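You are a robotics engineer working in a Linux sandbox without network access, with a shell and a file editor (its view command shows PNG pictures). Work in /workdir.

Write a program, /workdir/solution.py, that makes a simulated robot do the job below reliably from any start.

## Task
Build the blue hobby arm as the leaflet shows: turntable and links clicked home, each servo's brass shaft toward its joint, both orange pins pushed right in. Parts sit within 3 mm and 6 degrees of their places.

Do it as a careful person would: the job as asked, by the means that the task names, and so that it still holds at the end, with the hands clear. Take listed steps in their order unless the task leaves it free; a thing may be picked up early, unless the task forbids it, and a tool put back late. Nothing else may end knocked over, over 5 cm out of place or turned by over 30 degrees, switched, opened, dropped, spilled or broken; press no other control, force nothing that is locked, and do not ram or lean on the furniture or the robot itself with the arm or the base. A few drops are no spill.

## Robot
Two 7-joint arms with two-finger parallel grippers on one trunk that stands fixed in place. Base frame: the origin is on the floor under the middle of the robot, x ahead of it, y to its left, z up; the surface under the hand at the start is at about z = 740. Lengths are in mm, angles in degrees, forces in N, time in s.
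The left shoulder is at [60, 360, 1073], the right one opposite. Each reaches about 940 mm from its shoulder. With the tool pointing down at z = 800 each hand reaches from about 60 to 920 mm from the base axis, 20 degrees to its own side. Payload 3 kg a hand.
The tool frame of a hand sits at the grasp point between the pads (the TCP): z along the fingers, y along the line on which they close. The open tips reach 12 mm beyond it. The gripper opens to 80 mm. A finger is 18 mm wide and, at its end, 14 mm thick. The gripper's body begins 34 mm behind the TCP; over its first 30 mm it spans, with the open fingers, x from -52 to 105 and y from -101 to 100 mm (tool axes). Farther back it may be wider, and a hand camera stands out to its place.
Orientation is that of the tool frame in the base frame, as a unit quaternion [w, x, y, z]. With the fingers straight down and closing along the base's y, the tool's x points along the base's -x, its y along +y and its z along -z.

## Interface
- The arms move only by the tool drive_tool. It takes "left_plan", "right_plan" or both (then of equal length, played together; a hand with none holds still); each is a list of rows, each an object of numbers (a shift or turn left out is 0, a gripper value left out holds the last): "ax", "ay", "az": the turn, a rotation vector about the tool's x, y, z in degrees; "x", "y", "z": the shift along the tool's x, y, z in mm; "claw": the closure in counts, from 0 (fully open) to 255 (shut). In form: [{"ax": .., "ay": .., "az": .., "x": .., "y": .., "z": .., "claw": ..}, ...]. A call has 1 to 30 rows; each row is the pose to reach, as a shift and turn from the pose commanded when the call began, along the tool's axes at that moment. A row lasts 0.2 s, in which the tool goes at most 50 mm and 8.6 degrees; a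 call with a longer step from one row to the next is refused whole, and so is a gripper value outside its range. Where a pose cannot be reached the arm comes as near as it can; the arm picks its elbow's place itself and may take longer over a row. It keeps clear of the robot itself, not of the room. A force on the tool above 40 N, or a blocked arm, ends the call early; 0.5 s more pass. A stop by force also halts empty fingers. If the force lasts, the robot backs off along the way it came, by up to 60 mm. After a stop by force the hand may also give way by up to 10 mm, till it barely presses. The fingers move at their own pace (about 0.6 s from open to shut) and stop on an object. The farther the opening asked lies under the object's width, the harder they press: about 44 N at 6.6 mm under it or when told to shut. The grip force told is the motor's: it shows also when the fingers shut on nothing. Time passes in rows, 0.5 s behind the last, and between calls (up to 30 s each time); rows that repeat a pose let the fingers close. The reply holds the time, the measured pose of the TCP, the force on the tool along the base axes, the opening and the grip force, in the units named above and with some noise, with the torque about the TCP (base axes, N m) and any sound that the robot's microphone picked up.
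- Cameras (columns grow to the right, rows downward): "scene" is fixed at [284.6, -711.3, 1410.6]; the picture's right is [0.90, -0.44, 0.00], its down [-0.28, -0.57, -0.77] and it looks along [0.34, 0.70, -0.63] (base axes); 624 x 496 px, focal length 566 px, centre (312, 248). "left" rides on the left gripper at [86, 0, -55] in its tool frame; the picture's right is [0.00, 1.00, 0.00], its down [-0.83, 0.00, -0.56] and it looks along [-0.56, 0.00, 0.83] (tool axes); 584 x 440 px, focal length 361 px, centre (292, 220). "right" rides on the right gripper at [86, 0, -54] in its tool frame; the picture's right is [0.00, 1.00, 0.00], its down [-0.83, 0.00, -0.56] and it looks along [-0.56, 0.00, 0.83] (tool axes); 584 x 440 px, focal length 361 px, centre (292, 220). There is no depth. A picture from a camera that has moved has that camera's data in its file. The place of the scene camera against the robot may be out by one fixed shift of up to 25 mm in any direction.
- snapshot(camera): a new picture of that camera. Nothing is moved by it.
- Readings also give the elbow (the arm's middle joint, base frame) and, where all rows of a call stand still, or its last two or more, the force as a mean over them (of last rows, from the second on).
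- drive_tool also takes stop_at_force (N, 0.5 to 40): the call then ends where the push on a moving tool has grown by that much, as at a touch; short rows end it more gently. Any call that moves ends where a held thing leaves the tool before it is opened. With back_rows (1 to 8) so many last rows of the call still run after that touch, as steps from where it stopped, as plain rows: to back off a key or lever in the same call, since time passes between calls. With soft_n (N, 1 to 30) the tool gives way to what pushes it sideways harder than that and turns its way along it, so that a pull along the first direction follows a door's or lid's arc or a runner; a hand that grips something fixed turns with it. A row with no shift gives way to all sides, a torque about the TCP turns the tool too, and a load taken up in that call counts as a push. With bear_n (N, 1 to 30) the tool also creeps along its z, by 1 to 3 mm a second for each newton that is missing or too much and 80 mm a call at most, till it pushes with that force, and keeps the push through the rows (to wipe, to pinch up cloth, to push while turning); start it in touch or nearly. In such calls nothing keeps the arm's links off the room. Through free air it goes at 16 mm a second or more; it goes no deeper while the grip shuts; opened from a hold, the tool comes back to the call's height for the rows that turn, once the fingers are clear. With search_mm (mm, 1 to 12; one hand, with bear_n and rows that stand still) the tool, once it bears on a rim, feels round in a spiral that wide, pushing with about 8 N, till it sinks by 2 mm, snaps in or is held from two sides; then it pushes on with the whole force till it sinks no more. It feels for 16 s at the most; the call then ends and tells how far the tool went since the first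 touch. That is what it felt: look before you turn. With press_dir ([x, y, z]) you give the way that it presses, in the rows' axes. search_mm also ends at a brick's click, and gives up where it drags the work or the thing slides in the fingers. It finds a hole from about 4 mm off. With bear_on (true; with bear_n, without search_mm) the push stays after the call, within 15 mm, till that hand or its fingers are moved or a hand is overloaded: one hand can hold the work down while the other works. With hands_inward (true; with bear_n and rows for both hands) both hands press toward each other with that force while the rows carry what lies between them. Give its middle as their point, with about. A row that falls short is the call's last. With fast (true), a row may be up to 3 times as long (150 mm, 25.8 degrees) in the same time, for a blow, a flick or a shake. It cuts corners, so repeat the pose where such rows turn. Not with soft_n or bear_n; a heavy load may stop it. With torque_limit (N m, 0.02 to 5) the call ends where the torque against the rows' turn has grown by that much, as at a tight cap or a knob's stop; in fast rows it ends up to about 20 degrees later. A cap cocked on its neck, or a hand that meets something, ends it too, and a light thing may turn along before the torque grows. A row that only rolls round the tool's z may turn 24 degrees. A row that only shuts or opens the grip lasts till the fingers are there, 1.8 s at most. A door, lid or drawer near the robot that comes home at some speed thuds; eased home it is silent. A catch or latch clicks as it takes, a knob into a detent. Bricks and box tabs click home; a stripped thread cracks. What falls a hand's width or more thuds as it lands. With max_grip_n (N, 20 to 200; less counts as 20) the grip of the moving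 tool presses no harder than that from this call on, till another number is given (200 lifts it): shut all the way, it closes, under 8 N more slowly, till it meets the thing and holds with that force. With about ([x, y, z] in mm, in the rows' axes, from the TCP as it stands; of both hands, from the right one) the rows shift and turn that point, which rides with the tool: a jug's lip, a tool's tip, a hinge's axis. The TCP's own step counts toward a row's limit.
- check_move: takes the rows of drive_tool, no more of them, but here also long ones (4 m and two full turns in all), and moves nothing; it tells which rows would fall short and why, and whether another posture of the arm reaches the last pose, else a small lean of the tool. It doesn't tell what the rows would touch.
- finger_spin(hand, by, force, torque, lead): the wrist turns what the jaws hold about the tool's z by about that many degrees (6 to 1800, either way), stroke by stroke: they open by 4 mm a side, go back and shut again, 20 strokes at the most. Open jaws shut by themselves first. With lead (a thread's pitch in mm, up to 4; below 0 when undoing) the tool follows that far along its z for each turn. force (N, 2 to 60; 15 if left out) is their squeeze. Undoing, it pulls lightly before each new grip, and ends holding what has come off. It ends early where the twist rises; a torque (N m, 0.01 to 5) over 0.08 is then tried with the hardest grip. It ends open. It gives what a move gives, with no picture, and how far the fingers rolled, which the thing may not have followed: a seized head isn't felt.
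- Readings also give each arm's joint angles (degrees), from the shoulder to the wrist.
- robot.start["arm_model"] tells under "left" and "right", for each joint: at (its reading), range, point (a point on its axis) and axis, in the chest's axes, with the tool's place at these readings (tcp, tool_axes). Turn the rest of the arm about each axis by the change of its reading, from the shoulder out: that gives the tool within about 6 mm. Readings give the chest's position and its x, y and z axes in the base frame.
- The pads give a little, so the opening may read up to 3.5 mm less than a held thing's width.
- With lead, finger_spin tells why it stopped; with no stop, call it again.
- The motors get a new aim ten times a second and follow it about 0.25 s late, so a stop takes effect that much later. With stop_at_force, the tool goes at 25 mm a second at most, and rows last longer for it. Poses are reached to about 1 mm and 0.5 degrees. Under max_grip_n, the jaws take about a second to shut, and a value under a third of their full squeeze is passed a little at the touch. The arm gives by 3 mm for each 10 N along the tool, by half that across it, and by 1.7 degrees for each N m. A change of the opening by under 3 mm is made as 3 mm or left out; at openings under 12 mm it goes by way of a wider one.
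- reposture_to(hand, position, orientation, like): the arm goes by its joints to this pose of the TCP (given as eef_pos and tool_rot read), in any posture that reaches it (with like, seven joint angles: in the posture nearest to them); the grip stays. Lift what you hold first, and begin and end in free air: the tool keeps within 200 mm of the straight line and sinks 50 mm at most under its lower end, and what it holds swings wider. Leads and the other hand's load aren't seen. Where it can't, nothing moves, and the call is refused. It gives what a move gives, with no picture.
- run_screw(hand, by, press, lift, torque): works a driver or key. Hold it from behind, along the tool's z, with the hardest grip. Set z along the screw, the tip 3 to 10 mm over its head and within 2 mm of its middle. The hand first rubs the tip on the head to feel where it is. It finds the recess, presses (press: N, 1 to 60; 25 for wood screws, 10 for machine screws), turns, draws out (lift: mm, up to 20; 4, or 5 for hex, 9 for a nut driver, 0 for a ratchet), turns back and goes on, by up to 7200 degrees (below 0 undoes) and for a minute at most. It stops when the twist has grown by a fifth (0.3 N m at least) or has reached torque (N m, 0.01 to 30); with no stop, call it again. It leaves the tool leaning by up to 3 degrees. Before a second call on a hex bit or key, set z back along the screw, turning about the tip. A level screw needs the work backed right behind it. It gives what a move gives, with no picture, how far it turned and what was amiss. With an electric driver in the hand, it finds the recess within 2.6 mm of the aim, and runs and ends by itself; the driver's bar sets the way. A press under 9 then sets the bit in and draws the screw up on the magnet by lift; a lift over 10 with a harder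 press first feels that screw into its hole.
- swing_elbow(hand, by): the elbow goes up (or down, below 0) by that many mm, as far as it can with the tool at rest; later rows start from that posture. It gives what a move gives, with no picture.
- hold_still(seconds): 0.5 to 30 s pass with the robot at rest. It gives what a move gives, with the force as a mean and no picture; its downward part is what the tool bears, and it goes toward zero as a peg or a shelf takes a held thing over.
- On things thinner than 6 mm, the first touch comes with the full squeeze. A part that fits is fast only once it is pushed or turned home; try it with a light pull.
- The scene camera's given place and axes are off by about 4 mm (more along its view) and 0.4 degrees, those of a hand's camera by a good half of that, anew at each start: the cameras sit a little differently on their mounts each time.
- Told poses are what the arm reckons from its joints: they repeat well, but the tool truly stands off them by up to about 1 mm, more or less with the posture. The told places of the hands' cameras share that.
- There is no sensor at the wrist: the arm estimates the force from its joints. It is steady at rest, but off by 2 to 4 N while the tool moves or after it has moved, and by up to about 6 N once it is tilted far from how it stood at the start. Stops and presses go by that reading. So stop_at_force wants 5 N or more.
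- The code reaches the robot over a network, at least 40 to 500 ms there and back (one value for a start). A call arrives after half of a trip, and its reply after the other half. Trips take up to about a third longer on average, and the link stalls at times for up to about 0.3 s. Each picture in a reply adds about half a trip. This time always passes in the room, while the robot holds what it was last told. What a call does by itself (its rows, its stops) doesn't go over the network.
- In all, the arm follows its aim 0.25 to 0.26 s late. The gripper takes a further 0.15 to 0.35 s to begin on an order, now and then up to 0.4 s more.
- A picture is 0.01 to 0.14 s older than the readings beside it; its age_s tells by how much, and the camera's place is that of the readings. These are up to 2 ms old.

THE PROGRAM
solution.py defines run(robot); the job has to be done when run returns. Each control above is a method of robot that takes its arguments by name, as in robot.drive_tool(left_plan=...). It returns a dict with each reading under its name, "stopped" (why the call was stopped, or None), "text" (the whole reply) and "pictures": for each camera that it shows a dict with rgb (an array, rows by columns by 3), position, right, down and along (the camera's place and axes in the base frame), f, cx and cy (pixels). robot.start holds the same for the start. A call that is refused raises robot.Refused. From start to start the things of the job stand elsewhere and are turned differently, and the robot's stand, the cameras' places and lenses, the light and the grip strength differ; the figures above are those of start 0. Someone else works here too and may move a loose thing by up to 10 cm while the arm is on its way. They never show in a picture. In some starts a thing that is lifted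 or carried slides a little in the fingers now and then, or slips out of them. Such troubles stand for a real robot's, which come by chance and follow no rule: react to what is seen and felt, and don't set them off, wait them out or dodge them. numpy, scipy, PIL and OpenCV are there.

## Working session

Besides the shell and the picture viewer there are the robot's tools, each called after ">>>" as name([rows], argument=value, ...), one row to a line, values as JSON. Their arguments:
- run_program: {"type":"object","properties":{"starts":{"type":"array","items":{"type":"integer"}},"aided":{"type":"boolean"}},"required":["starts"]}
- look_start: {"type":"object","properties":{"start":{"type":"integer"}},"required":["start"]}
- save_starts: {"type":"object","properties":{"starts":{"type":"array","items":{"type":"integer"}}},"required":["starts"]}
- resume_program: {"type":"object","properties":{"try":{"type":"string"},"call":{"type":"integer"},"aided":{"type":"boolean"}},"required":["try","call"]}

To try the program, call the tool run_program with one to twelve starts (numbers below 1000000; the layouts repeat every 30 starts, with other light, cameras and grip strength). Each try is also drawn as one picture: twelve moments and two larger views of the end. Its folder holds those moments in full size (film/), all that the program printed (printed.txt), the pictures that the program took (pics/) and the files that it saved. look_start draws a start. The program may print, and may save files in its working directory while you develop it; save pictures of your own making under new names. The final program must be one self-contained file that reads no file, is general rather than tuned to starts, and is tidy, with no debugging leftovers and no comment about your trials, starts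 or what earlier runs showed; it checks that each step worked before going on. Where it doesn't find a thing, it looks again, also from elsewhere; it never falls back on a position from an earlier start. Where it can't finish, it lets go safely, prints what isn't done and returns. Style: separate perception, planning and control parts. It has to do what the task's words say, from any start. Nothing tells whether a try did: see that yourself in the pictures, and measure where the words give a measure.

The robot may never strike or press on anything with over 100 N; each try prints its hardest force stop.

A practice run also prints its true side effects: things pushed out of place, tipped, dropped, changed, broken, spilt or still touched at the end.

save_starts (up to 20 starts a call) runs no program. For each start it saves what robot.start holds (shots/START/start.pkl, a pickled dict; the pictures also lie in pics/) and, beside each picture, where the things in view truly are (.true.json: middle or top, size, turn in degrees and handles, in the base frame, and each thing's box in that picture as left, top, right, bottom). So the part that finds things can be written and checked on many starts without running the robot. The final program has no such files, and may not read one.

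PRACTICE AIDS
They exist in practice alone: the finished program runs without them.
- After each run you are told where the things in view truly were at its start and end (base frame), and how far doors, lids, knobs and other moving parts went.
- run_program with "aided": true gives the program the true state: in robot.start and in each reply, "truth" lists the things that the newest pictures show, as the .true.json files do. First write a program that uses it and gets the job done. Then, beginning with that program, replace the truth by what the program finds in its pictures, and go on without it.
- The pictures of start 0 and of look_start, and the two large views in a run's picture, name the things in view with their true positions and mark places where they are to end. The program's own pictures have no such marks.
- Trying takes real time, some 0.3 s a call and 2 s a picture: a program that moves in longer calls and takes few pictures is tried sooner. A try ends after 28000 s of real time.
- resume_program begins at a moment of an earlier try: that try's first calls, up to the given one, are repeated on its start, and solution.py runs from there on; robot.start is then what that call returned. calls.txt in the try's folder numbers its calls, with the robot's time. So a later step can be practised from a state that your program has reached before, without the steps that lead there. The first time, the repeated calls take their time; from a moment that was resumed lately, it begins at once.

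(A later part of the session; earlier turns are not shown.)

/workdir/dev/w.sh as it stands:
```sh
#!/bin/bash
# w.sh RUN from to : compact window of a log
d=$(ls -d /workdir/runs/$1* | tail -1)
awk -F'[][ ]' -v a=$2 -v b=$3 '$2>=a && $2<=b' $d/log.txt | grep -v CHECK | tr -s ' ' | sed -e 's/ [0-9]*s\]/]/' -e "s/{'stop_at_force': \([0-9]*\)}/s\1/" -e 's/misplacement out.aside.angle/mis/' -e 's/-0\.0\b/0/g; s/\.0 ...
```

View /workdir/runs/040_start27/film.png

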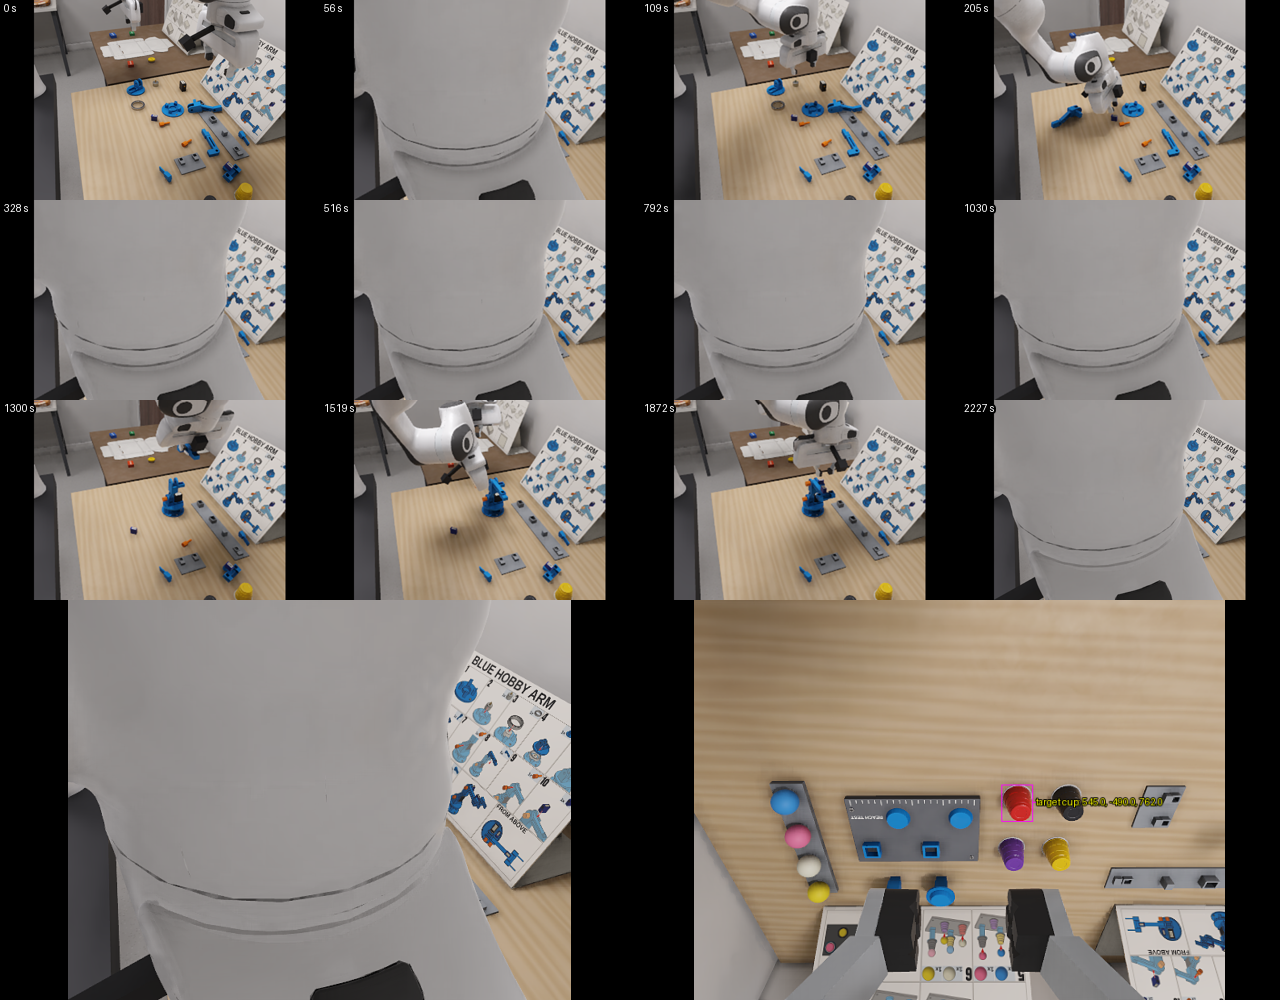

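```bash
cd /workdir; dev/lg2.sh 040_start24 | cut -c1-900; dev/lg2.sh 040_start27 | cut -c1-700
```

```text
/workdir/runs/040_start24
63 base [620.71 -34.81 740. ] good 0.611539784898449 missing [] views 26 | 63 crowded ['large servo'] 
70 GRAS large servo l19 | 77 LAY DOWN | 79 STOP[-0.1 -1.3 0.7] | (-5.0 164.9 0.7) 
86 GRAS base motor l1 | 94 FIT base motor l0 | (23.0 0.5 0.9) | c0.3/0.3 [-0.9 -1.8 -0.8] | (0.0 0.3 0.1) | (-20.1 287.0 0.1) 
130 GRAS ring bearing r0 | 140 FIT ring bearing r0 | (19.9 0.4 0.3) | c0.0/0.6 [-0.7 -1.1 1.2] | (-0.0 0.3 0.1) | (-29.6 155.2 2.3) 
176 GRAS turntable l0 | 184 FIT turntable l0 | (19.6 1.9 0.3) | c1.3/0.6 [-2.4 1.0 6.9] | (1.5 0.2 0.2) | press | 233 snap[-7.3 -3.2 20.0] | c6.5/0.3 [-6.7 -3.3 19.8] snap | (0.3 0.2 0.2) | (-35.9 219.8 0.2) 
248 GRAS large servo l0 | 255 FIT large servo l0 | (32.5 1.2 0.7) | c0.1/0.4 [1.1 1.0 0.0] | (-0.1 0.7 0.1) | (-88.2 159.7 112.2) 
295 GRAS upper arm l28 ROUGH | 305 LAY DOWN | 318 search upper arm (([-232., -286., 6.]), ([ 0.97, 0. , -0.25])) | (-83.7 354.9 104.7) 
322 GRAS upper arm r45 | 330 FIT upper arm r60 | (60.8 0.5 0.6) | c0.3/0.5 [-3.3 -1.7 4.9] | (0.9 0.6 0.7) | press | 412 snap[-3.1 -3.1 19.4] | c6.5/0.9 [-1.3 -4.2 17.9] snap | (-0.0 0.5 0.6) | (59.8 135.5 12.2) 
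423 GRAS joint pin l15 | 433 FIT joint pin l47 | (34.2 0.7 0.9) | c-0.9/0.3 [0.9 -1.2 -0.3] | (5.6 0.8 3.6) | press | c0.3/0.5 [-2.5 0.4 1.2] | (0.3 0.7 3.8) | (-136.4 130.5 172.0) 
511 GRAS forearm r1 | 519 HAND  l10 | 534 FIT forearm l10 | (58.8 1.1 0.7) | nopoke | nopoke | c-0.2/0.8 [0.0 0.4 2.4] | (1.2 0.7 0.5) | press | 625 snap[-3.0 -3.0 18.0] | c6.5/0.5 [-3.9 -3.4 18.1] snap | (-0.0 0.5 1.3) | (120.9 189.1 13.2) 
642 GRAS joint pin r0 | 653 FIT joint pin r0 | (34.6 0.1 0.5) | c0.1/0.7 [-1.3 0.1 -2.9] | (6.3 0.7 3.7) | press | 722 pop[-5.8 -0.4 -2.0] | c-0.8/0.9 [-4.5 -1.5 1.4] | 725 CLICK AGAIN | press | c6.2/0.6 [-3.9 -4.0 31.5] | press | nopoke | 777 snap[-6.0 0.9 21.6] | c4.7/1.2 [-3.7 2.8 21.6] snap | press | c6.6/0.7 [-4.2 -4.7 25.1] | (2.2 0.8 4.1) | press | c0.1/1.2 [-6.0 -0.3 2.7] | (0.4 0.5 3.1) | 852 review small servo sup 0.57 [0.68, 0.5] like 0.77 n 237 wob [0.4, 0.3] | (-134.7 204.1 103.3) 
852 GRAS small servo r1 | 859 FIT small servo r0 | (34.1 1.2 0.7) | nopoke | c-0.1/0.3 [-0.3 0.1 -1.4] | (0.1 0.7 1.7) | (-151.0 285.7 20.7) 
911 GRAS gripper palm r15 | 919 FIT gripper palm r0 | (27.9 2.2 1.0) | (28.6 0.3 0.1) | c-0.4/0.5 [0.8 -1.5 0.3] | (0.2 0.9 1.0) | (-167.2 179.4 94.4) 
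970 GRAS gripper finger r12 | 977 FIT gripper finger r1 | (23.7 0.1 1.0) | c-0.1/0.3 [-0.1 0.5 -0.1] | straighten -0.2 | (-0.3 0.3 1.0) | (-165.2 186.5 158.0) 
1022 GRAS gripper finger r12 | 1031 FIT gripper finger r1 | 1038 anchor gripper palm sup 0.59 [0.63, 0.52] like 0.67 n 587 wob [0.2, 0. | (23.8 0.8 1.7) | c0.0/0.5 [-1.0 -0.8 0.2] | straighten -1.1 | (0.2 0.2 0.6) | (0.1 0.2 0.3) | (0.7 0.6 2.9) | (0.7 0.6 3.4) | (0.1 0.4 0.5) | (0.5 0.5 0.9) | 1103 anchor gripper palm sup 0.59 [0.6, 0.58] like 0.68 n 821 wob [0.4, 0.2 | (0.2 0.5 1.4) | (0.3 0.2 1.0) | 1107 PRINT The arm is built.
/workdir/runs/040_start27
59 base [620.42 15.23 740. ] good 0.5981823722209926 missing [] views 24 | 59 crowded ['upper arm', 'small servo'] 
63 GRAS upper arm r25 | 70 LAY DOWN 
81 GRAS small servo l10 | 91 LAY DOWN | 93 STOP[0.8 0.5 1.2] | 103 search small servo (([-186., -75., 0.]), ([-0., 0., 1.])) | 110 review base motor None [0.0, 0.0, 0.0, 0.0, 0.0, 0.0] | 110 !! the base motor is not where it was. | 116 search base motor (([ 86., 215., 3.]), ([0. , 0.02, 1. ])) | (-5.2 231.4 0.2) 
120 GRAS base motor l0 | 127 FIT base motor l0 | 133 !! the base motor has slid in the jaws. | 133 FIT base motor l2 | (22.3 0.1 1.5) | c0.2/0.4 [-3.0 3.2 5.2] | (0.0 0.7 0.4) | (-20.4 146.5 0.3) 
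173 GRAS ring bearing r0 | 183 FIT ring bearing r0 | (18.8 0.7 0.1) | c0.1/0.2 [-0.4 0.4 0.4] | (0.1 0.2 0.2) | (-30.0 215.4 156.9) 
214 GRAS turntable l30 | 221 FIT turntable l30 | (19.2 1.2 0.2) | c1.4/0.2 [-0.8 0.2 5.6] | (1.5 0.4 0.3) | press | 272 snap[-7.8 -3.4 21.0] | c5.7/0.2 [-8.5 -4.7 19.0] snap | (0.4 0.2 0.3) | (-36.5 147.5 87.1) 
288 GRAS large servo l0 | 295 FIT large servo l0 | (32.2 0.4 0.6) | c0.1/0.2 [-0.3 0.1 -1.9] | (0.1 0.1 1.1) | (-83.5 257.7 115.7) 
334 GRAS upper arm r14 | 344 FIT upper arm r90 | 345 STOP[-1.1 0.9 -0.9] | 345 !! the right arm stopped: stopped (right hand): the held thing left the tool; the commanded p | 346 !! the upper arm slipped out. | 355 search upper arm (([-275., 5., 6.]), ([ 0.97, 0. , -0.24])) | (-84.0 275.1 140.4) 
359 GRAS upper arm r34 | 369 FIT upper arm r70 | 370 REFUSED the robot refused a move: it found no way there; nothing moved | (60.3 0.6 0.4) | c0.2/1.0 [0.2 -1.9 3.2] | (0.9 0.4 0.5) | press | 454 snap[-4.6 -3.6 22.0] | c5.7/0.9 [-4.5 -2.9 22.3] snap | (-0.2 0.2 0.4) | (40.1 93.8 2.5) 
473 GRAS joint pin l15 | 484 FIT joint pin l47 | (34.1 0.4 0.2) | c-0.8/0.5 [-0.4 0.8 0.7] | (5.8 1.2 3.3) | press | c0.2/0.5 [-2.0 1.0 0.7] | (0.4 0.4 3.0) | (-136.3 149.2 176.8) 
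563 GRAS forearm l20 | 572 HAND  r30 | 573 REFUSED the robot refused a move: it found no way there; nothing moved | 588 FIT forearm r30 | (57.8 1.0 0.5) | c0.1/0.3 [-0.8 -1.1 -0.5] | (1.4 0.2 0.4) | press | 676 snap[-5.6 -4.2 19.0] | c6.3/0.2 [-7.0 -2.5 16.3] snap | (0.1 0.1 0.2) | (2.1 218.4 19.5) 
691 GRAS joint pin r15 | 700 FIT joint pin r15 | (34.4 0.8 0.4) | c-0.6/0.5 [-1.0 -0.8 -1.9] | (6.1 0.8 3.6) | press | c-0.2/1.4 [-0.6 0.4 1.1] | (0.3 1.0 2.4) | (-134.7 202.6 37.8) 
782 GRAS small servo r1 | 789 FIT small servo r0 | (35.1 0.6 0.4) | nopoke | c0.3/0.1 [-0.2 0.9 -1.2] | (-0.0 0.9 0.8) | (-151.2 231.8 26.4) 
838 GRAS gripper palm r15 | 846 FIT gripper palm r0 | (28.2 0.8 0.7) | c0.0/0.3 [0.5 1.6 2.3] | (0.5 0.5 0.6) | (-163.1 190.7 11.1) 
892 GRAS gripper finger r12 | 899 STOP[-2.0 -0.1 -1.0] | 901 !! the gripper finger slipped out. | 908 search gripper finger (([ 168., -241., -2.]), ([-0.21, 0.01, 0.98])) | (-163.2 189.6 11.2) 
913 GRAS gripper finger r12 | 920 FIT gripper finger r1 | (23.6 0.6 1.8) | c-0.1/0.2 [0.6 -1.3 -1.6] | straighten -0.0 | (0.0 0.3 1.1) | (-164.2 177.1 164.4) 
961 GRAS gripper finger r12 | 969 FIT gripper finger r0 | (22.9 0.3 1.0) | c-0.0/0.2 [0.2 1.0 -2.2] | straighten 1.2 | (0.1 0.6 0.8) | (0.0 0.3 0.8) | (0.5 0.6 3.1) | (0.7 0.6 3.0) | (0.1 0.6 0.5) | (0.4 0.5 0.7) | (0.4 0.1 1.0) | (0.2 0.5 0.8) | 1043 PRINT The arm is built.
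```

```bash
cd /workdir; dev/w.sh 040_start24 692 728; echo; dev/w.sh 040_start24 822 846;  echo; for s in 21 22 23 25 26 28 29; do dev/lg2.sh 040_start$s | grep "FIT joint pin" | tail -1 | sed 's/.*FIT//' | cut -c1-220; done
```

```text
[697] anchor upper arm sup 0.76 [0.74 0.78] like 0.99 n 769 wob [0.2 0.4] [0 0.1 0 0 -0.1 0]|[697] mis [6.27 0.73 3.67]|[697] PRESS joint pin|[698] r [577.5 -117.9 958.4] [0.2 2 -1] w 0|[701] poke right (83 array([555.9 -67.7 889.3]))|[702] anchor upper arm sup 0.82 [0.82] like 0.98 n 432 wob [0.6] [0.4 -0.3 0.2 0.1 0.3 0.1]|[703] l [330.1 580.1 1129.6] [-2 -3.2 -0.5] w 0|[705] poke left (60 array([622.  -0.3 789.6]))|[706] l [622 -1 792.9] [-0.7 -5.2 4.3] w 0|[707] l {'bear_n': 22} [622.9 -1.1 789.5] [-4.1 -4.4 22.8] w 0|[708] r [541.4 -67.1 887.9] [-0.5 0.6 -3.1] w 0|[709] r [548.1 -67.6 888.5] [-1 1.3 -3] w 0|[710] r [552.6 -67.9 888.2] [-1.3 1.1 -3.4] w 0|[711] r [553.9 -67.8 888.5] [-1.1 1.1 -3.6] w 0|[712] r [555 -68 888.3] [-0.8 0.3 -2.9] w 0|[713] r [555.9 -67.6 888.8] [-0.9 0 -2.7] w 0|[714] r [557.6 -67 888] [-2.5 0 -1.3] w 0|[715] r [558.6 -67.4 887.8] [-3.2 0.4 -1.4] w 0|[716] r [560.6 -67.7 887.9] [-0.1 0.6 -3.3] w 0|[717] r [560.6 -67.7 888] [-0.1 0.7 -3.6] w 0|[718] r [561.2 -67.3 888.4] [-1.6 -0.2 -3.4] w 0|[719] r [561.2 -67.1 888.1] [-3.3 -1 -2.2] w 0|[720] r [561.4 -67.1 888] [-5.1 -0.9 -1.6] w 0|[721] r [561.4 -67.1 888] [-4.8 -0.8 -1.5] w 0|[722] r [562.6 -66.5 888.5] [-5.8 -0.4 -2] w 0 heard: pop|[722] CREEP -0.8/0.9 [-4.5 -1.5 1.4]|[723] r [554.1 -67.7 887.9] [-1.5 0.8 -3] w 0|[724] r [525.1 -68.3 888.4] [0.4 1.3 -3.7] w 0|[725] l [621.3 -0.5 819.8] [0.4 -3.2 2.6] w 0|[725] CLICK AGAIN|[725] PRESS large servo|[728] r [524.9 -67.2 887.6] [0 1 -4.1] w 0

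[822] anchor upper arm sup 0.81 [0.81] like 0.97 n 428 wob [0.7] [0.4 -0.1 0.2 0 0.2 0]|[823] l [329.9 580.2 1129.8] [-2.4 -3 1.3] w 0|[825] poke left (60 array([638.8 -4.6 790.2]))|[826] l [638.7 -4.7 792.2] [-2.3 -4.8 5.3] w 0|[827] l {'bear_n': 22} [639 -4.6 789.5] [-7 -2.6 21.5] w 0|[828] r [545.5 -68.5 889.5] [-0.3 1.1 -2.6] w 0|[829] r [551.4 -69.7 889.5] [-1.5 1.2 -3.7] w 0|[830] r [555.8 -68.8 889.5] [-1.3 2.3 -3.5] w 0|[831] r [557.5 -69.1 889.2] [-0.9 2 -3.7] w 0|[832] r [558.4 -68.8 889.5] [-0.2 1.7 -3.8] w 0|[833] r [559 -68.5 889] [-1.2 1.5 -2.9] w 0|[834] r [560.4 -68.7 889.4] [-1.7 2 -3.5] w 0|[835] r [560.4 -68.8 889.4] [-1.8 1.9 -3.6] w 0|[836] r [560.9 -67.9 889.8] [-5.1 2.2 -1.6] w 0|[837] r [560.9 -67.9 889.8] [-5.1 2.4 -1.5] w 0|[838] r [561.1 -67.8 889.9] [-7.3 2 -0.8] w 0|[838] CREEP 0.1/1.2 [-6 -0.3 2.7]|[839] r [556.6 -68.5 889.5] [0 2.5 -3.2] w 0|[840] r [529.3 -69.2 888.5] [-1.1 1.2 -3.5] w 0|[841] l [638.9 -5.1 820.5] [-3.1 -5.7 3.9] w 0

 joint pin r0 | (34.2 0.6 0.7) | c-0.8/0.4 [0.3 0.8 0.0] | (6.2 0.6 3.7) | press | c-0.0/0.1 [-0.8 0.6 0.2] | (0.4 0.7 2.8) | (-135.6 199.4 30.2) 
 joint pin r0 | (35.1 0.2 0.8) | c-0.0/0.2 [-0.9 0.4 -1.4] | (5.7 0.6 3.7) | press | c-0.2/0.4 [-1.4 1.8 -0.9] | (0.3 0.7 2.7) | (-134.6 249.8 179.7) 
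 joint pin r15 | (34.3 0.5 0.3) | c-0.7/0.1 [-0.4 -0.2 1.1] | (6.7 0.7 3.9) | press | c0.3/0.5 [-3.1 -2.7 3.1] | (0.4 0.4 2.9) | (-134.3 254.3 149.6) 
 joint pin r0 | (33.9 0.5 0.8) | c-0.4/0.3 [-0.1 0.8 -0.6] | (5.3 0.7 3.7) | press | c0.3/0.4 [-0.6 -1.3 1.1] | (0.3 1.0 2.3) | (-134.8 131.1 26.1) 
 joint pin r15 | (34.0 0.4 0.3) | c-0.8/0.3 [0.9 0.2 0.6] | (6.6 0.7 3.8) | press | c-0.4/0.4 [-2.3 0.7 2.2] | (0.3 0.9 2.4) | (-135.6 209.8 123.2) 
 joint pin r0 | (34.1 0.8 0.2) | c-0.1/0.3 [-0.1 -0.6 -1.7] | (5.5 0.5 3.5) | press | c-0.1/0.4 [0.3 -0.2 0.4] | (0.3 0.3 2.9) | (-134.9 115.4 165.3) 
 joint pin r15 | (34.3 0.6 0.4) | c-0.8/0.3 [-1.5 -1.0 0.5] | (5.8 0.7 3.5) | press | c0.1/0.1 [-4.8 -0.9 1.3] | (0.4 0.4 2.7) | (-134.3 352.7 60.2) 
```

```bash
cd /workdir; cat src/a_head.py src/b_geometry.py; sed -n 1,100p src/c_kit.py
```

```text
"""Builds the blue hobby arm of the leaflet with a two-armed robot.

The file has five parts: geometry, the kit's shapes, perception, planning and
control. Lengths are in mm, forces in N and angles in degrees unless a name
says otherwise. A pose is a 4 x 4 matrix.
"""
import math
from collections import Counter
from contextlib import contextmanager
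from functools import cached_property, lru_cache, partial
from itertools import product

import cv2
import numpy as np
from scipy import ndimage
from scipy.sparse.csgraph import dijkstra
from scipy.spatial import ConvexHull, cKDTree
from scipy.spatial.transform import Rotation


# ============================================================== GEOMETRY

X, Y, Z = np.eye(3)


def unit(v):
    v = np.asarray(v, float)
    return v / np.maximum(np.linalg.norm(v, axis=-1, keepdims=True), 1e-12)


def across(v, way):
    """The part of a vector that is square to a direction."""
    return v - (v @ way) * way


def beyond(v, size):
    """A vector, shortened by a size."""
    return unit(v) * max(np.linalg.norm(v) - size, 0)


def pose(rotation=None, position=(0, 0, 0)):
    out = np.eye(4)
    if rotation is not None:
        out[:3, :3] = rotation
    out[:3, 3] = position
    return out


def shift(*offset):
    return pose(None, np.ravel(offset))


def turn(axis, degrees):
    return pose(Rotation.from_rotvec(unit(axis) * math.radians(degrees)).as_matrix())


def inverse(poses):
    out = np.zeros_like(poses)
    back = np.swapaxes(poses[..., :3, :3], -1, -2)
    out[..., :3, :3] = back
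    out[..., :3, 3] = -(back @ poses[..., :3, 3:])[..., 0]
    out[..., 3, 3] = 1
    return out


def apply(poses, points):
    """One point or n points, moved by one pose or by each of several."""
    places = poses[..., :3, 3] if points.ndim == 1 else poses[..., None, :3, 3]
    return points @ np.swapaxes(poses[..., :3, :3], -1, -2) + places


def nudged(start, steps, centre):
    """Poses shifted by the first three numbers of a step and turned about a centre by the rest (radians)."""
    spins = Rotation.from_rotvec(steps[..., 3:].reshape(-1, 3)).as_matrix().reshape(steps.shape[:-1] + (3, 3))
    places = centre + steps[..., :3] + (spins @ (start[..., :3, 3] - centre)[..., None])[..., 0]
    out = np.tile(np.eye(4), places.shape[:-1] + (1, 1))
    out[..., :3, :3], out[..., :3, 3] = spins @ start[..., :3, :3], places
    return out


def step_between(a, b, centre):
    """The step that nudges pose a to pose b."""
    move = b @ inverse(a)
    return np.concatenate([apply(move, centre) - centre, Rotation.from_matrix(move[:3, :3]).as_rotvec()])


def angle_between(a, b):
    """The turn from one pose to another."""
    trace = (a[..., :3, :3] * b[..., :3, :3]).sum((-1, -2))
    return np.degrees(np.arccos(np.clip((trace - 1) / 2, -1, 1)))


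def blend(a, b, share):
    """The pose that lies a share of the straight way from a to b."""
    spin = Rotation.from_matrix(a[:3, :3].T @ b[:3, :3]).as_rotvec()
    return pose(a[:3, :3] @ Rotation.from_rotvec(spin * share).as_matrix(),
                a[:3, 3] + (b[:3, 3] - a[:3, 3]) * share)


def spread(points, count):
    """Indices of so many of the points, as far apart as can be."""
    chosen, distance = [0], np.full(len(points), np.inf)
    while len(chosen) < min(count, len(points)):
        distance = np.minimum(distance, np.linalg.norm(points - points[chosen[-1]], axis=1))
        chosen.append(int(distance.argmax()))
    return np.array(chosen)


def circle(radius, count, phase=0.0):
    angles = (np.arange(count) + phase) * 2 * np.pi / count
    return radius * np.stack([np.cos(angles), np.sin(angles)], 1)


def sphere(count):
    """Evenly spread directions."""
    heights, angles = 1 - (2 * np.arange(count) + 1) / count, np.arange(count) * np.pi * (3 - math.sqrt(5))
    radii = np.sqrt(1 - heights ** 2)
    return np.stack([radii * np.cos(angles), radii * np.sin(angles), heights], 1)


def lifted(outline, height):
    return np.column_stack([outline, np.full(len(outline), float(height))])


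class Solid:
    """A convex body between two parallel outlines, with the lines that it shows."""

    def __init__(self, bottom, top, colour, lines=(), barrels=()):
        self.bottom, self.top, self.colour = bottom, top, colour
        self.lines, self.barrels, self.corners = list(lines), list(barrels), np.vstack([bottom, top])
        along = np.roll(bottom, -1, 0) - bottom
        up = unit(np.cross(along[0], along[1]))
        self.normals = np.vstack([unit(np.cross(along, top - bottom)), -up, up])
        self.offsets = (self.normals * np.vstack([bottom, bottom[:1], top[:1]])).sum(1)

    def moved(self, frame):
        return Solid(apply(frame, self.bottom), apply(frame, self.top), self.colour,
                     [apply(frame, line) for line in self.lines],
                     [(apply(frame, ends), radius) for ends, radius in self.barrels])

    def faces(self):
        count = len(self.bottom)
        sides = [np.array([self.bottom[i], self.bottom[(i + 1) % count],
                           self.top[(i + 1) % count], self.top[i]]) for i in range(count)]
        return sides + [self.bottom, self.top]


def closed(points):
    return np.vstack([points, points[:1]])


def prism(outline, low, high, colour):
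    bottom, top = lifted(outline, low), lifted(outline, high)
    lines = [closed(bottom), closed(top)] + [np.array(pair) for pair in zip(bottom, top)]
    return [Solid(bottom, top, colour, lines)]


def box(xs, ys, zs, colour):
    """A box; each extent is a pair of limits or a width about the origin."""
    (x0, x1), (y0, y1), (z0, z1) = [sorted(e) if np.ndim(e) else (-e / 2, e / 2) for e in (xs, ys, zs)]
    return prism(np.array([[x0, y0], [x1, y0], [x1, y1], [x0, y1]], float), z0, z1, colour)


def rim(radius, height):
    return closed(lifted(circle(radius, 72), height))


def rod(radius, low, high, colour, tip_radius=None, sides=16):
    tip = radius if tip_radius is None else tip_radius
    barrels = [(np.array([low * Z, high * Z]), radius)] if tip_radius is None else []
    return [Solid(lifted(circle(radius, sides), low), lifted(circle(tip, sides), high), colour,
                  [rim(radius, low), rim(tip, high)], barrels)]


def tube(inner, outer, low, high, colour, sides=16):
    near, far = circle(inner / math.cos(math.pi / sides), sides), circle(outer, sides)
    outlines = [np.array([near[i - 1], far[i - 1], far[i], near[i]]) for i in range(sides)]
    solids = [Solid(lifted(outline, low), lifted(outline, high), colour) for outline in outlines]
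    solids[0].lines = [rim(radius, height) for radius in (inner, outer) for height in (low, high)]
    solids[0].barrels = [(np.array([low * Z, high * Z]), outer)]
    return solids


def walls(outer_x, outer_y, inner_x, inner_y, zs, colour):
    """The four walls of a socket."""
    ox, oy, ix, iy = [e if np.ndim(e) else (-e / 2, e / 2) for e in (outer_x, outer_y, inner_x, inner_y)]
    return (box((ox[0], ix[0]), oy, zs, colour) + box((ix[1], ox[1]), oy, zs, colour)
            + box(ix, (oy[0], iy[0]), zs, colour) + box(ix, (iy[1], oy[1]), zs, colour))


def placed(frame, solids):
    return [solid.moved(frame) for solid in solids]


UPRIGHT = pose(np.array([X, Z, -Y]).T)


def plate(outline, ys, colour):
    """A plate between two values of y, from its outline in x and z."""
    return placed(UPRIGHT, prism(np.array(outline, float), -max(ys), -min(ys), colour))


def cheek(width, low, centre, ys, colour, hole_colour):
    """An upright plate with a round top and a pin hole in its middle."""
    arc = circle(width / 2, 24)[:13] + (0, centre)
    body = plate(np.vstack([[(-width / 2, low), (width / 2, low)], arc]), ys, colour)
    hole = placed(shift(0, 0, centre) @ UPRIGHT, rod(4.4, -max(ys) - 0.02, -min(ys) + 0.02, hole_colour, sides=8))
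    body[0].lines, hole[0].barrels = body[0].lines[:4], []
    return body + hole


class Shape:
    """A rigid thing: a union of convex solids."""

    def __init__(self, solids):
        self.solids = solids
        self.normals = np.vstack([s.normals for s in solids]).astype(np.float32)
        self.offsets = np.concatenate([s.offsets for s in solids]).astype(np.float32)
        self.firsts = np.cumsum([0] + [len(s.offsets) for s in solids[:-1]])
        self.corners = np.vstack([s.corners for s in solids])
        self.low, self.high = self.corners.min(0), self.corners.max(0)
        self.centre = (self.low + self.high) / 2
        self.radius = np.linalg.norm(self.corners - self.centre, axis=1).max()
        self.segments = np.vstack([np.stack([line[:-1], line[1:]], 1) for s in solids for line in s.lines])
        self.barrels = [barrel for s in solids for barrel in s.barrels]

    def depths(self, points):
        """How far each point lies outside each solid (below 0: inside)."""
        above = points.astype(np.float32) @ self.normals.T - self.offsets
        return np.maximum.reduceat(above, self.firsts, axis=1)

    def depth(self, points):
        return self.depths(points).min(1)

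    def gap(self, points, limit):
        """Like depth, but no more than the limit, which makes it much faster."""
        out = np.full(points.shape[:-1], limit, np.float32)
        near = ((points > self.low - limit) & (points < self.high + limit)).all(-1)
        close = points[near]
        if len(close):
            batches = np.array_split(close, len(close) // 20000 + 1)
            out[near] = np.minimum(np.concatenate([self.depth(batch) for batch in batches]), limit)
        return out

    def hits(self, eye, points, shrink=0.0):
        """Where the rays from the eye first enter the shape, as shares of the
        way to the points (inf: nowhere), and which solid they enter."""
        gap = self.offsets - np.float32(shrink) - self.normals @ eye.astype(np.float32)
        rate = (points - eye).astype(np.float32) @ self.normals.T
        rate[np.abs(rate) < 1e-6] = 1e-6
        share = gap / rate
        enter = np.maximum.reduceat(np.where(rate < 0, share, np.float32(0)), self.firsts, axis=1)
        leave = np.minimum.reduceat(np.where(rate > 0, share, np.float32(np.inf)), self.firsts, axis=1)
        enter[enter >= leave] = np.inf
        return enter.min(1), enter.argmin(1)

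    @cached_property
    def crease_marks(self):
        """Points about 1.5 mm apart on the real creases: segment numbers and shares."""
        lengths = np.linalg.norm(self.segments[:, 1] - self.segments[:, 0], axis=1)
        ends = np.cumsum(lengths)
        at = np.arange(0.75, ends[-1], 1.5)
        index = np.searchsorted(ends, at)
        share = 1 - (ends[index] - at) / lengths[index]
        points, tangents = self.on_segments(index, share)
        side = unit(np.cross(tangents, [0.53, 0.31, 0.79]))
        around = circle(0.45, 24, 0.5)
        probes = points[:, None] + around[:, :1] * side[:, None] + around[:, 1:] * np.cross(tangents, side)[:, None]
        depths = np.vstack([self.depths(part) for part in np.array_split(probes.reshape(-1, 3), 24)])
        inside = (depths.min(1) < 0).reshape(-1, 24)
        colours = np.array([s.colour for s in self.solids])[depths.argmin(1)].reshape(-1, 24)
        filled = inside.sum(1)
        two_colours = np.where(inside, colours, -1).max(1) != np.where(inside, colours, 99).min(1)
        real = (filled < 23) & ((np.abs(filled - 12) > 1) | two_colours)
        for i, j in sorted(cKDTree(points).query_pairs(0.8)):
            if real[i] and abs(tangents[i] @ tangents[j]) > 0.9:
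                real[j] = False
        return index[real], share[real]

    def on_segments(self, index, share):
        start, end = self.segments[index, 0], self.segments[index, 1]
        return start + (end - start) * share[:, None], unit(end - start)

    @cached_property
    def creases(self):
        return self.on_segments(*self.crease_marks)

    def contours(self, eye):
        """Points and tangents of the lines along which round walls turn away from the eye."""
        points, tangents = [np.zeros((0, 3))], [np.zeros((0, 3))]
        for (start, end), radius in self.barrels:
            axis = unit(end - start)
            out = across(eye - start, axis)
            near = min(radius / max(np.linalg.norm(out), 1e-6), 1.0)
            count = int(np.linalg.norm(end - start) / 1.5 + 0.25)
            spine = start + (end - start) * ((np.arange(count) + 0.5) / max(count, 1))[:, None]
            for sign in (-1, 1):
                side = near * unit(out) + sign * math.sqrt(1 - near ** 2) * np.cross(axis, unit(out))
                points.append(spine + radius * side)
                tangents.append(np.tile(axis, (count, 1)))
        return np.vstack(points), np.vstack(tangents)

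    def skin(self, spacing):
        """Points on the outer surface, about so far apart, with normals and colours."""
        points, normals, colours = [], [], []
        for solid in self.solids:
            for face, normal in zip(solid.faces(), solid.normals):
                u = unit(face[1] - face[0])
                axes = np.array([u, np.cross(normal, u)])
                flat = (face - face[0]) @ axes.T
                ticks = [lo + (hi - lo) * (np.arange(n) + 0.5) / n for lo, hi in zip(flat.min(0), flat.max(0))
                         for n in [max(1, round((hi - lo) / spacing))]]
                grid = face[0] + np.stack(np.meshgrid(*ticks), -1).reshape(-1, 2) @ axes
                grid = grid[(grid @ solid.normals.T - solid.offsets).max(1) < 1e-3]
                points.append(grid)
                normals.append(np.tile(normal, (len(grid), 1)))
                colours.append(np.full(len(grid), solid.colour))
        points, normals, colours = np.vstack(points), np.vstack(normals), np.concatenate(colours)
        outer = self.depth(points + 0.2 * normals) > 0
        return points[outer], normals[outer], colours[outer]


# ================================================= THE KIT AND THE HANDS
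# In a part's own frame z is up, x is the way that the finished arm points and
# y runs along the pins. A pin's own z runs from its head to its tip.

TABLE = 740.0
WOOD, BLUE, NAVY, BLACK, ORANGE, GREY, WHITE, BRASS, METAL, OTHER = range(10)


class Kind:
    """A sort of thing. A site is a place for the pads: (middle, closing axis, width, cost)."""

    def __init__(self, name, solids, sites=(), turns=1, reversible=False, upright=False):
        self.name, self.shape, self.sites, self.upright = name, Shape(solids), sites, upright
        self.half_turns = [shift(self.shape.centre) @ turn(axis, 180) @ shift(-self.shape.centre) for axis in (X, Y, Z)]
        self.symmetries = np.array([side @ turn(Z, 360 * i / turns) for i in range(turns)
                                    for side in [np.eye(4)] + self.half_turns[:reversible]])

    @cached_property
    def skin(self):
        return self.shape.skin(max(2.5, self.shape.radius / 25))

    @cached_property
    def patches(self):
        """Some points of the skin for each of its colours."""
        colours = self.skin[2]
        groups = [np.flatnonzero(colours == colour) for colour in set(colours) - {OTHER}]
        chosen = np.concatenate([group[spread(self.skin[0][group], 250)] for group in groups])
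        return [part[chosen] for part in self.skin]

    @cached_property
    def probes(self):
        """A few points just off the skin."""
        points, normals, _ = self.skin
        return (points + 0.5 * normals)[spread(points, 48)]

    @cached_property
    def mass_centre(self):
        inner = np.random.default_rng(0).uniform(self.shape.low, self.shape.high, (20000, 3))
        return inner[self.shape.depth(inner) < 0].mean(0)

    def laid(self, ups):
        """Poses on a level top at z = 0 with these directions up, less those that are alike."""
        kept = []
        for up, apart in ups:
            if all((self.symmetries[:, :3, :3] @ up @ old).max() < math.cos(math.radians(min(apart, spacing)))
                   for old, spacing in kept):
                kept.append((up, apart))
        turned = [pose(Rotation.align_vectors([Z], [up])[0].as_matrix()) for up, _ in kept]
        return np.array([shift(0, 0, -apply(rest, self.shape.corners)[:, 2].min()) @ rest for rest in turned])

    @cached_property
    def rests(self):
        """The poses in which it lies still on a level top, and first the one in which it is used."""
        centre, ups = self.mass_centre, [(Z, 6)]
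        faces = np.unique(ConvexHull(self.shape.corners).equations.round(3), axis=0)
        for face in faces[np.argsort(-(faces[:, :3] @ centre + faces[:, 3]))]:
            foot = centre - face[:3] * (face[:3] @ centre + face[3])
            if (faces[:, :3] @ foot + faces[:, 3]).max() < 0.02 and not self.upright:
                ups.append((unit(-face[:3]), 14))
        return self.laid(ups)

    @cached_property
    def firm_rests(self):
        """The rests from which it does not tip easily."""
        firm = []
        for rest in self.rests:
            corners, centre = apply(rest, self.shape.corners), apply(rest, self.mass_centre)
            feet = corners[corners[:, 2] < 0.4, None, :2] + circle(0.1, 4)
            edges = ConvexHull(feet.reshape(-1, 2)).equations
            firm.append(-(edges[:, :2] @ centre[:2] + edges[:, 2]).max() > 0.2 * centre[2])
        return self.rests[firm]

    def rests_firmly(self, up):
        return (self.firm_rests[:, 2, :3] @ np.swapaxes(self.symmetries[:, :3, :3], 1, 2) @ up).max() > 0.99

    @cached_property
    def leanings(self):
        """Poses in which it may lean on something."""
        return self.laid([(up, 9) for up in sphere(60 + round(1.5 * self.shape.radius))])

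    def apart(self, a, b):
        """How far the shape's corners lie apart at the most, between a pose and each of some others."""
        corners = self.shape.low + (self.shape.high - self.shape.low) * np.array(list(np.ndindex(2, 2, 2)))
        moved = apply(b, corners)[..., None, :, :] - apply(a @ self.symmetries, corners)
        return np.linalg.norm(moved, axis=-1).max(-1).min(-1)


class Thing:
    """One thing of a kind, at a pose."""

    def __init__(self, kind, where):
        self.kind, self.pose = kind, where

    @property
    def body(self):
        return self.kind.shape, self.pose

    @property
```

```bash
cd /workdir; cat src/d_view.py src/e_fit.py
```

```text
# ============================================================ PERCEPTION

GAMMA = 2.2


def told_camera(picture):
    """The pose of a picture's camera: x right, y down, z along."""
    axes = np.array([picture["right"], picture["down"], picture["along"]]).T
    return pose(Rotation.from_matrix(axes).as_matrix(), picture["position"])


def wood_colour(pictures):
    """The table's colour in one camera's pictures."""
    pixels = np.vstack([picture[::4, ::4].reshape(-1, 3) for picture in pictures]).astype(float)
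    red, green, blue = pixels.T
    return np.median(pixels[(red > 1.2 * blue) & (red < 1.4 * green) & (red > 60)], 0)


def widened(mask, pixels):
    size = 2 * round(pixels) + 1
    return cv2.dilate(mask.astype(np.uint8), cv2.getStructuringElement(cv2.MORPH_ELLIPSE, (size, size))) > 0


class Rig:
    """What is known of one hand: how its camera sits and shows the table's
    colour, and how far its arm's readings are off."""

    def __init__(self, told_mount):
        self.told_mount, self.mount, self.offset, self.wood = told_mount, told_mount.copy(), np.zeros(3), None

    def true_tool(self, told):
        return shift(-self.offset) @ told


class View:
    """One picture of a hand's camera. The screens are the bodies of the robot and its load that may be in it."""

    def __init__(self, picture, rig, opening, screens=()):
        self.rgb, self.focal, self.rig, self.opening = picture["rgb"], picture["f"], rig, round(opening)
        self.centre = np.array([picture["cx"], picture["cy"]]) - 0.5
        self.height, self.width = self.rgb.shape[:2]
        self.told_tool, self.screens = told_camera(picture) @ inverse(rig.told_mount), list(screens)
        self.settle()

    def settle(self):
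        """Takes over the rig's latest calibration."""
        self.tool = self.rig.true_tool(self.told_tool)
        self.camera = self.tool @ self.rig.mount

    def correct(self, change):
        self.tool, self.camera = change @ self.tool, change @ self.camera

    @property
    def eye(self):
        return self.camera[:3, 3]

    @property
    def jaws(self):
        return jaw_shape(self.opening), self.tool

    @cached_property
    def light(self):
        """The smoothed picture in linear light, where edges lie at their true places."""
        return cv2.GaussianBlur((self.rgb.astype(np.float32) / 255) ** GAMMA, (0, 0), 0.7)

    @cached_property
    def colours(self):
        """The colour class of every pixel, judged against the table's colour."""
        logs = np.log(cv2.GaussianBlur(self.rgb.astype(np.float32), (0, 0), 0.8) + 6) - np.log(self.rig.wood + 6)
        red, blue, level = logs[..., 0] - logs[..., 1], logs[..., 2] - logs[..., 1], logs[..., 1]
        rules = [(BLUE, (red < -0.38) & (blue > 0.3)), (NAVY, (blue > 0.5) & (red < 0.1)),
                 (ORANGE, (red > 0.2) & (red < 0.9) & (blue < -0.3)), (OTHER, (np.abs(red) > 0.38) | (blue > 0.5)),
                 (BRASS, blue < -0.28), (BLACK, level < -0.85), (WOOD, red - blue > -0.19), (WHITE, level > 0.1)]
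        return np.select([rule for _, rule in rules], [colour for colour, _ in rules], GREY).astype(np.uint8)

    @cached_property
    def clear(self):
        """The pixels that the robot does not hide."""
        return ~widened(self.silhouette([self.jaws] + self.screens), 7)

    @cached_property
    def scale(self):
        """The size of every pixel near the table; 0 where its ray does not go down."""
        pixels = np.stack(np.meshgrid(np.arange(self.width), np.arange(self.height)), -1)
        sinking = -self.rays(pixels)[..., 2].astype(np.float32)
        return np.where(sinking > 0.15, (self.eye[2] - TABLE - 10) / self.focal / np.maximum(sinking, 0.15), 0)

    def project(self, points):
        local = (points - self.eye) @ self.camera[:3, :3]
        depth = np.maximum(local[..., 2], 1.0)
        return local[..., :2] / depth[..., None] * self.focal + self.centre, depth

    def rays(self, pixels):
        flat = (pixels - self.centre) / self.focal
        return np.concatenate([flat, np.ones(flat.shape[:-1] + (1,))], -1) @ self.camera[:3, :3].T

    def covers(self, pixels, border=0):
        return ((pixels[..., 0] >= border) & (pixels[..., 0] <= self.width - 1 - border)
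                & (pixels[..., 1] >= border) & (pixels[..., 1] <= self.height - 1 - border))

    def at(self, image, pixels):
        columns, rows = np.clip(np.rint(pixels), 0, (self.width - 1, self.height - 1)).astype(int).T
        return image[rows, columns]

    def on_level(self, image, corner, cell, counts):
        """An image as it falls on a level grid with its first cell at the corner."""
        lens = np.array([[self.focal, 0, self.centre[0]], [0, self.focal, self.centre[1]], Z])
        mapping = lens @ self.camera[:3, :3].T @ np.array([cell * X, cell * Y, corner - self.eye]).T
        return cv2.warpPerspective(image, mapping, tuple(counts), flags=cv2.INTER_NEAREST | cv2.WARP_INVERSE_MAP)

    def silhouette(self, bodies):
        mask = np.zeros((self.height, self.width), np.uint8)
        for shape, where in bodies:
            into_camera = inverse(self.camera) @ where
            for solid in shape.solids:
                corners = apply(into_camera, solid.corners)
                front, behind = corners[corners[:, 2] >= 10], corners[corners[:, 2] < 10]
                if len(front) and len(behind):
                    way = behind - front[:, None]
                    cuts = front[:, None] + way * (10 - front[:, None, 2:]) / way[..., 2:]
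                    front = np.vstack([front, cuts.reshape(-1, 3)])
                if len(front):
                    pixels = front[:, :2] / front[:, 2:] * self.focal + self.centre
                    cv2.fillConvexPoly(mask, cv2.convexHull(np.rint(pixels * 4).astype(np.int32)), 1, shift=2)
        return mask > 0

    def shows(self, shape, where, points, bodies):
        """Which points on a shape (in its frame) are in the picture and hidden by nothing."""
        world = apply(where, points)
        seen = self.covers(self.project(world)[0], 3)
        for body, place, shrink in ([(shape, where, 0.15), (*self.jaws, -1.2)]
                                    + [(*screen, -1.5) for screen in self.screens] + [(*b, 0.1) for b in bodies]):
            eye, local = apply(inverse(place), self.eye), apply(inverse(place), world[seen])
            way = unit(local - eye)
            near = np.linalg.norm(np.cross(body.centre - eye, way), axis=1) < body.radius + 2
            if near.any():
                seen[np.flatnonzero(seen)[near]] = body.hits(eye, local[near], shrink)[0] > 1
        return seen

    def lines(self, shape, where, bodies):
        """Points and tangents (in the shape's frame) of the lines that it shows in this picture."""
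        eye = apply(inverse(where), self.eye)
        stride = max(1, round(1.8 * np.linalg.norm(eye - shape.centre) / self.focal))
        points, tangents = [np.vstack(pair)[::stride] for pair in zip(shape.creases, shape.contours(eye))]
        end_on = np.abs((unit(points - eye) * tangents).sum(1)) > 0.97
        seen = self.shows(shape, where, points, bodies) & ~end_on
        return points[seen], tangents[seen]

    def normals(self, points, tangents):
        """Pixels of points on lines, the lines' normals in the picture, and how
        a point's shift in space moves it along that normal (pixels per mm)."""
        pixels, depth = self.project(points)
        along = unit(self.project(points + 0.1 * tangents)[0] - pixels)
        normals = np.stack([-along[:, 1], along[:, 0]], 1)
        tilt = -(normals * (pixels - self.centre)).sum(1)
        gain = np.column_stack([normals * self.focal, tilt]) / depth[:, None]
        return pixels, normals, gain @ self.camera[:3, :3].T

    def edges_near(self, pixels, normals, reach):
        """Offset along each normal of the likeliest edge, and its contrast per pixel."""
        span = math.ceil(2 * reach) + 2
        steps = np.arange(-span, span + 1) / 2
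        along = np.stack([normals[:, 1], -normals[:, 0]], 1)
        line = pixels[:, None] + normals[:, None] * steps[:, None]
        profile = sum(cv2.remap(self.light, (line + side * along[:, None]).astype(np.float32), None,
                                cv2.INTER_LINEAR, borderMode=cv2.BORDER_REPLICATE) for side in (-1.2, 0, 1.2)) / 3
        slope = np.linalg.norm(profile[:, 2:] - profile[:, :-2], axis=2)
        levels = 255 * profile ** (1 / GAMMA)
        contrast = np.linalg.norm(levels[:, 3:-1] - levels[:, 1:-3], axis=2)
        before, here, after = slope[:, :-2], slope[:, 1:-1], slope[:, 2:]
        places = steps[2:-2]
        merit = np.where((here >= before) & (here > after), np.sqrt(contrast) * np.exp(-(places / reach) ** 2), 0)
        rows, best = np.arange(len(pixels)), merit.argmax(1)
        before, here, after = before[rows, best], here[rows, best], after[rows, best]
        fine = 0.25 * (before - after) / np.minimum(before - 2 * here + after, -1e-9)
        return places[best] + np.clip(fine, -0.5, 0.5), np.where(merit[rows, best] > 0, contrast[rows, best], 0)


# How the pictures show each colour of the kit.
SHOWN_AS = {BLUE: (BLUE,), NAVY: (NAVY, BLACK), BLACK: (BLACK,), ORANGE: (ORANGE,), GREY: (GREY, WHITE, BLACK),
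            WHITE: (WHITE, GREY), METAL: (WHITE, GREY), BRASS: (BRASS, ORANGE, WOOD)}
VIEW_WOBBLE = np.array([0.35] * 3 + [math.radians(0.12)] * 3)
FREE = np.array([30.0] * 3 + [0.5] * 3)
ON_TABLE = np.array([30, 30, 0.02, 1e-4, 1e-4, 0.5])


class Sighting:
    """The lines of a thing in one view. The view may be off by a little: its wobble."""

    def __init__(self, view, kind, where, bodies):
        self.view, self.shape, self.wobble = view, kind.shape, np.zeros(6)
        self.points, self.tangents = view.lines(kind.shape, where, bodies)

    def match(self, where, reach):
        """Finds the picture's edges within reach (pixels) of the lines."""
        centre = apply(where, self.shape.centre)
        seen_at = nudged(where, self.wobble, centre)
        points = apply(seen_at, self.points)
        pixels, normals, gain = self.view.normals(points, self.tangents @ seen_at[:3, :3].T)
        self.rates = np.hstack([gain, np.cross(points - centre, gain)])
        self.misses, self.contrast = self.view.edges_near(pixels, normals, reach)
        self.offsets = self.misses + self.rates @ self.wobble
        self.tolerance = np.maximum(0.35 * np.linalg.norm(gain, axis=1), 0.8)

    def equations(self, step, reach, wobble):
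        """The robust normal equations for a step of the thing, with the wobble worked out."""
        self.misses = self.offsets - self.rates @ (step + self.wobble)
        weights = np.clip((self.contrast - 2) / 14, 0, 1) / (1 + (self.misses / (0.25 * reach)) ** 2) ** 2
        weighted = self.rates.T * (weights / (0.3 * reach + 0.4) ** 2)
        normal, right = weighted @ self.rates, weighted @ self.offsets
        yielding = np.linalg.inv(normal + np.diag(wobble ** -2))
        self.wobble = yielding @ (right - normal @ step)
        return normal - normal @ yielding @ normal, right - normal @ yielding @ right

    def support(self):
        """The share of the lines that lie on an edge."""
        return np.mean(np.clip((self.contrast - 2) / 4, 0, 1) * np.exp(-(self.misses / self.tolerance) ** 2))


def sightings(kind, where, views, bodies):
    found = [Sighting(view, kind, where, bodies) for view in views]
    return [sighting for sighting in found if len(sighting.points) >= 12]


def refine(kind, guess, views, bodies, slack=None, reach=3.0, wobble=VIEW_WOBBLE,
           shares=(1, 0.7, 0.5, 0.35, 0.2, 0)):
    """The pose that lays a thing's lines on the pictures' edges, and its sightings.
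    The slack is how far the guess may be off (six spreads or their covariance), the reach is in mm."""
    slack = (ON_TABLE if kind.upright else FREE) if slack is None else slack
    stiffness = np.diag(slack ** -2.0) if slack.ndim == 1 else np.linalg.inv(slack)
    where, seen, moved = guess, [], np.inf
    for share in shares:
        centre = apply(where, kind.shape.centre)
        if moved > 1.2:
            seen, moved = sightings(kind, where, views, bodies), 0
        if not seen:
            return guess, []
        reaches = [max(share * reach * s.view.focal / np.linalg.norm(centre - s.view.eye), 1.5) for s in seen]
        for sighting, pixels in zip(seen, reaches):
            sighting.match(where, pixels)
        step, back = np.zeros(6), step_between(where, guess, centre)
        for ease in (3, 1.5, 1):
            normals, rights = zip(*[s.equations(step, ease * pixels, wobble) for s, pixels in zip(seen, reaches)])
            step = np.linalg.solve(sum(normals) + stiffness, sum(rights) + stiffness @ back)
        where = nudged(where, step, centre)
        moved += np.linalg.norm(step[:3]) + np.linalg.norm(step[3:]) * kind.shape.radius
    return where, seen


def evidence(seen):
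    """The share of the lines in some sightings that fits, and their count."""
    counts = [len(sighting.points) for sighting in seen]
    return sum(sighting.support() * count for sighting, count in zip(seen, counts)) / max(sum(counts), 1), sum(counts)


def likeness(kind, where, views, bodies):
    """How much of a thing's visible surface has the right colour in the pictures; small patches count for more."""
    points, normals, colours = kind.patches
    right, seen = np.zeros(len(points)), np.zeros(len(points))
    for view in views:
        facing = (unit(apply(inverse(where), view.eye) - points) * normals).sum(1)
        telling = (facing > 0.2) & ((colours != METAL) | (normals @ where[2, :3] > 0.6))
        telling[telling] = view.shows(kind.shape, where, points[telling], bodies)
        shown = view.at(view.colours, view.project(apply(where, points))[0])
        fits = sum((colours == colour) & np.isin(shown, SHOWN_AS[colour]) for colour in set(colours))
        right, seen = right + telling * facing * fits, seen + telling * facing
    right, seen = np.bincount(colours, right), np.bincount(colours, seen) + 1e-9
    return float(np.average(right / seen, weights=np.sqrt(seen)))


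def calibrate(base, views):
    """Finds how the cameras sit and how far the arms' readings are off, from views of the base."""
    rigs = list(dict.fromkeys(view.rig for view in views))
    rig_slack = np.array([2, 2, 4] + [math.radians(0.25)] * 3 + [0.6] * 3)
    stiffness = np.diag(np.concatenate([ON_TABLE] + [rig_slack] * len(rigs)) ** -2.0)
    for reach in (5, 4, 3, 2.5, 2, 1.5, 1, 0.6, 0):
        seen, maps, reaches = sightings(BASE, base.pose, views, []), [], []
        for sighting in seen:
            view, first = sighting.view, 6 + 9 * rigs.index(sighting.view.rig)
            axes, lever = view.camera[:3, :3], base.centre - view.eye
            rates = np.eye(6, len(stiffness))
            rates[:3, first:first + 9] = np.hstack([-axes, -np.cross(axes.T, lever).T, np.eye(3)])
            rates[3:, first + 3:first + 6] = -axes
            maps.append(rates)
            reaches.append(max(reach * view.focal / np.linalg.norm(lever), 2))
            sighting.match(base.pose, reaches[-1])
        back = np.concatenate([np.zeros(6)] + [
            [*step_between(inverse(rig.told_mount), inverse(rig.mount), np.zeros(3)), *-rig.offset] for rig in rigs])
        step = np.zeros(len(stiffness))
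        for ease in (3, 1.5, 1):
            normal, right = stiffness.copy(), stiffness @ back
            for sighting, rates, pixels in zip(seen, maps, reaches):
                own_normal, own_right = sighting.equations(rates @ step, ease * pixels, VIEW_WOBBLE)
                normal, right = normal + rates.T @ own_normal @ rates, right + rates.T @ own_right
            step = np.linalg.solve(normal, right)
        base.pose = nudged(base.pose, step[:6], base.centre)
        for rig, change in zip(rigs, step[6:].reshape(-1, 9)):
            rig.mount, rig.offset = rig.mount @ nudged(np.eye(4), change[:6], np.zeros(3)), rig.offset + change[6:]
        for view in views:
            view.settle()
    return seen
```

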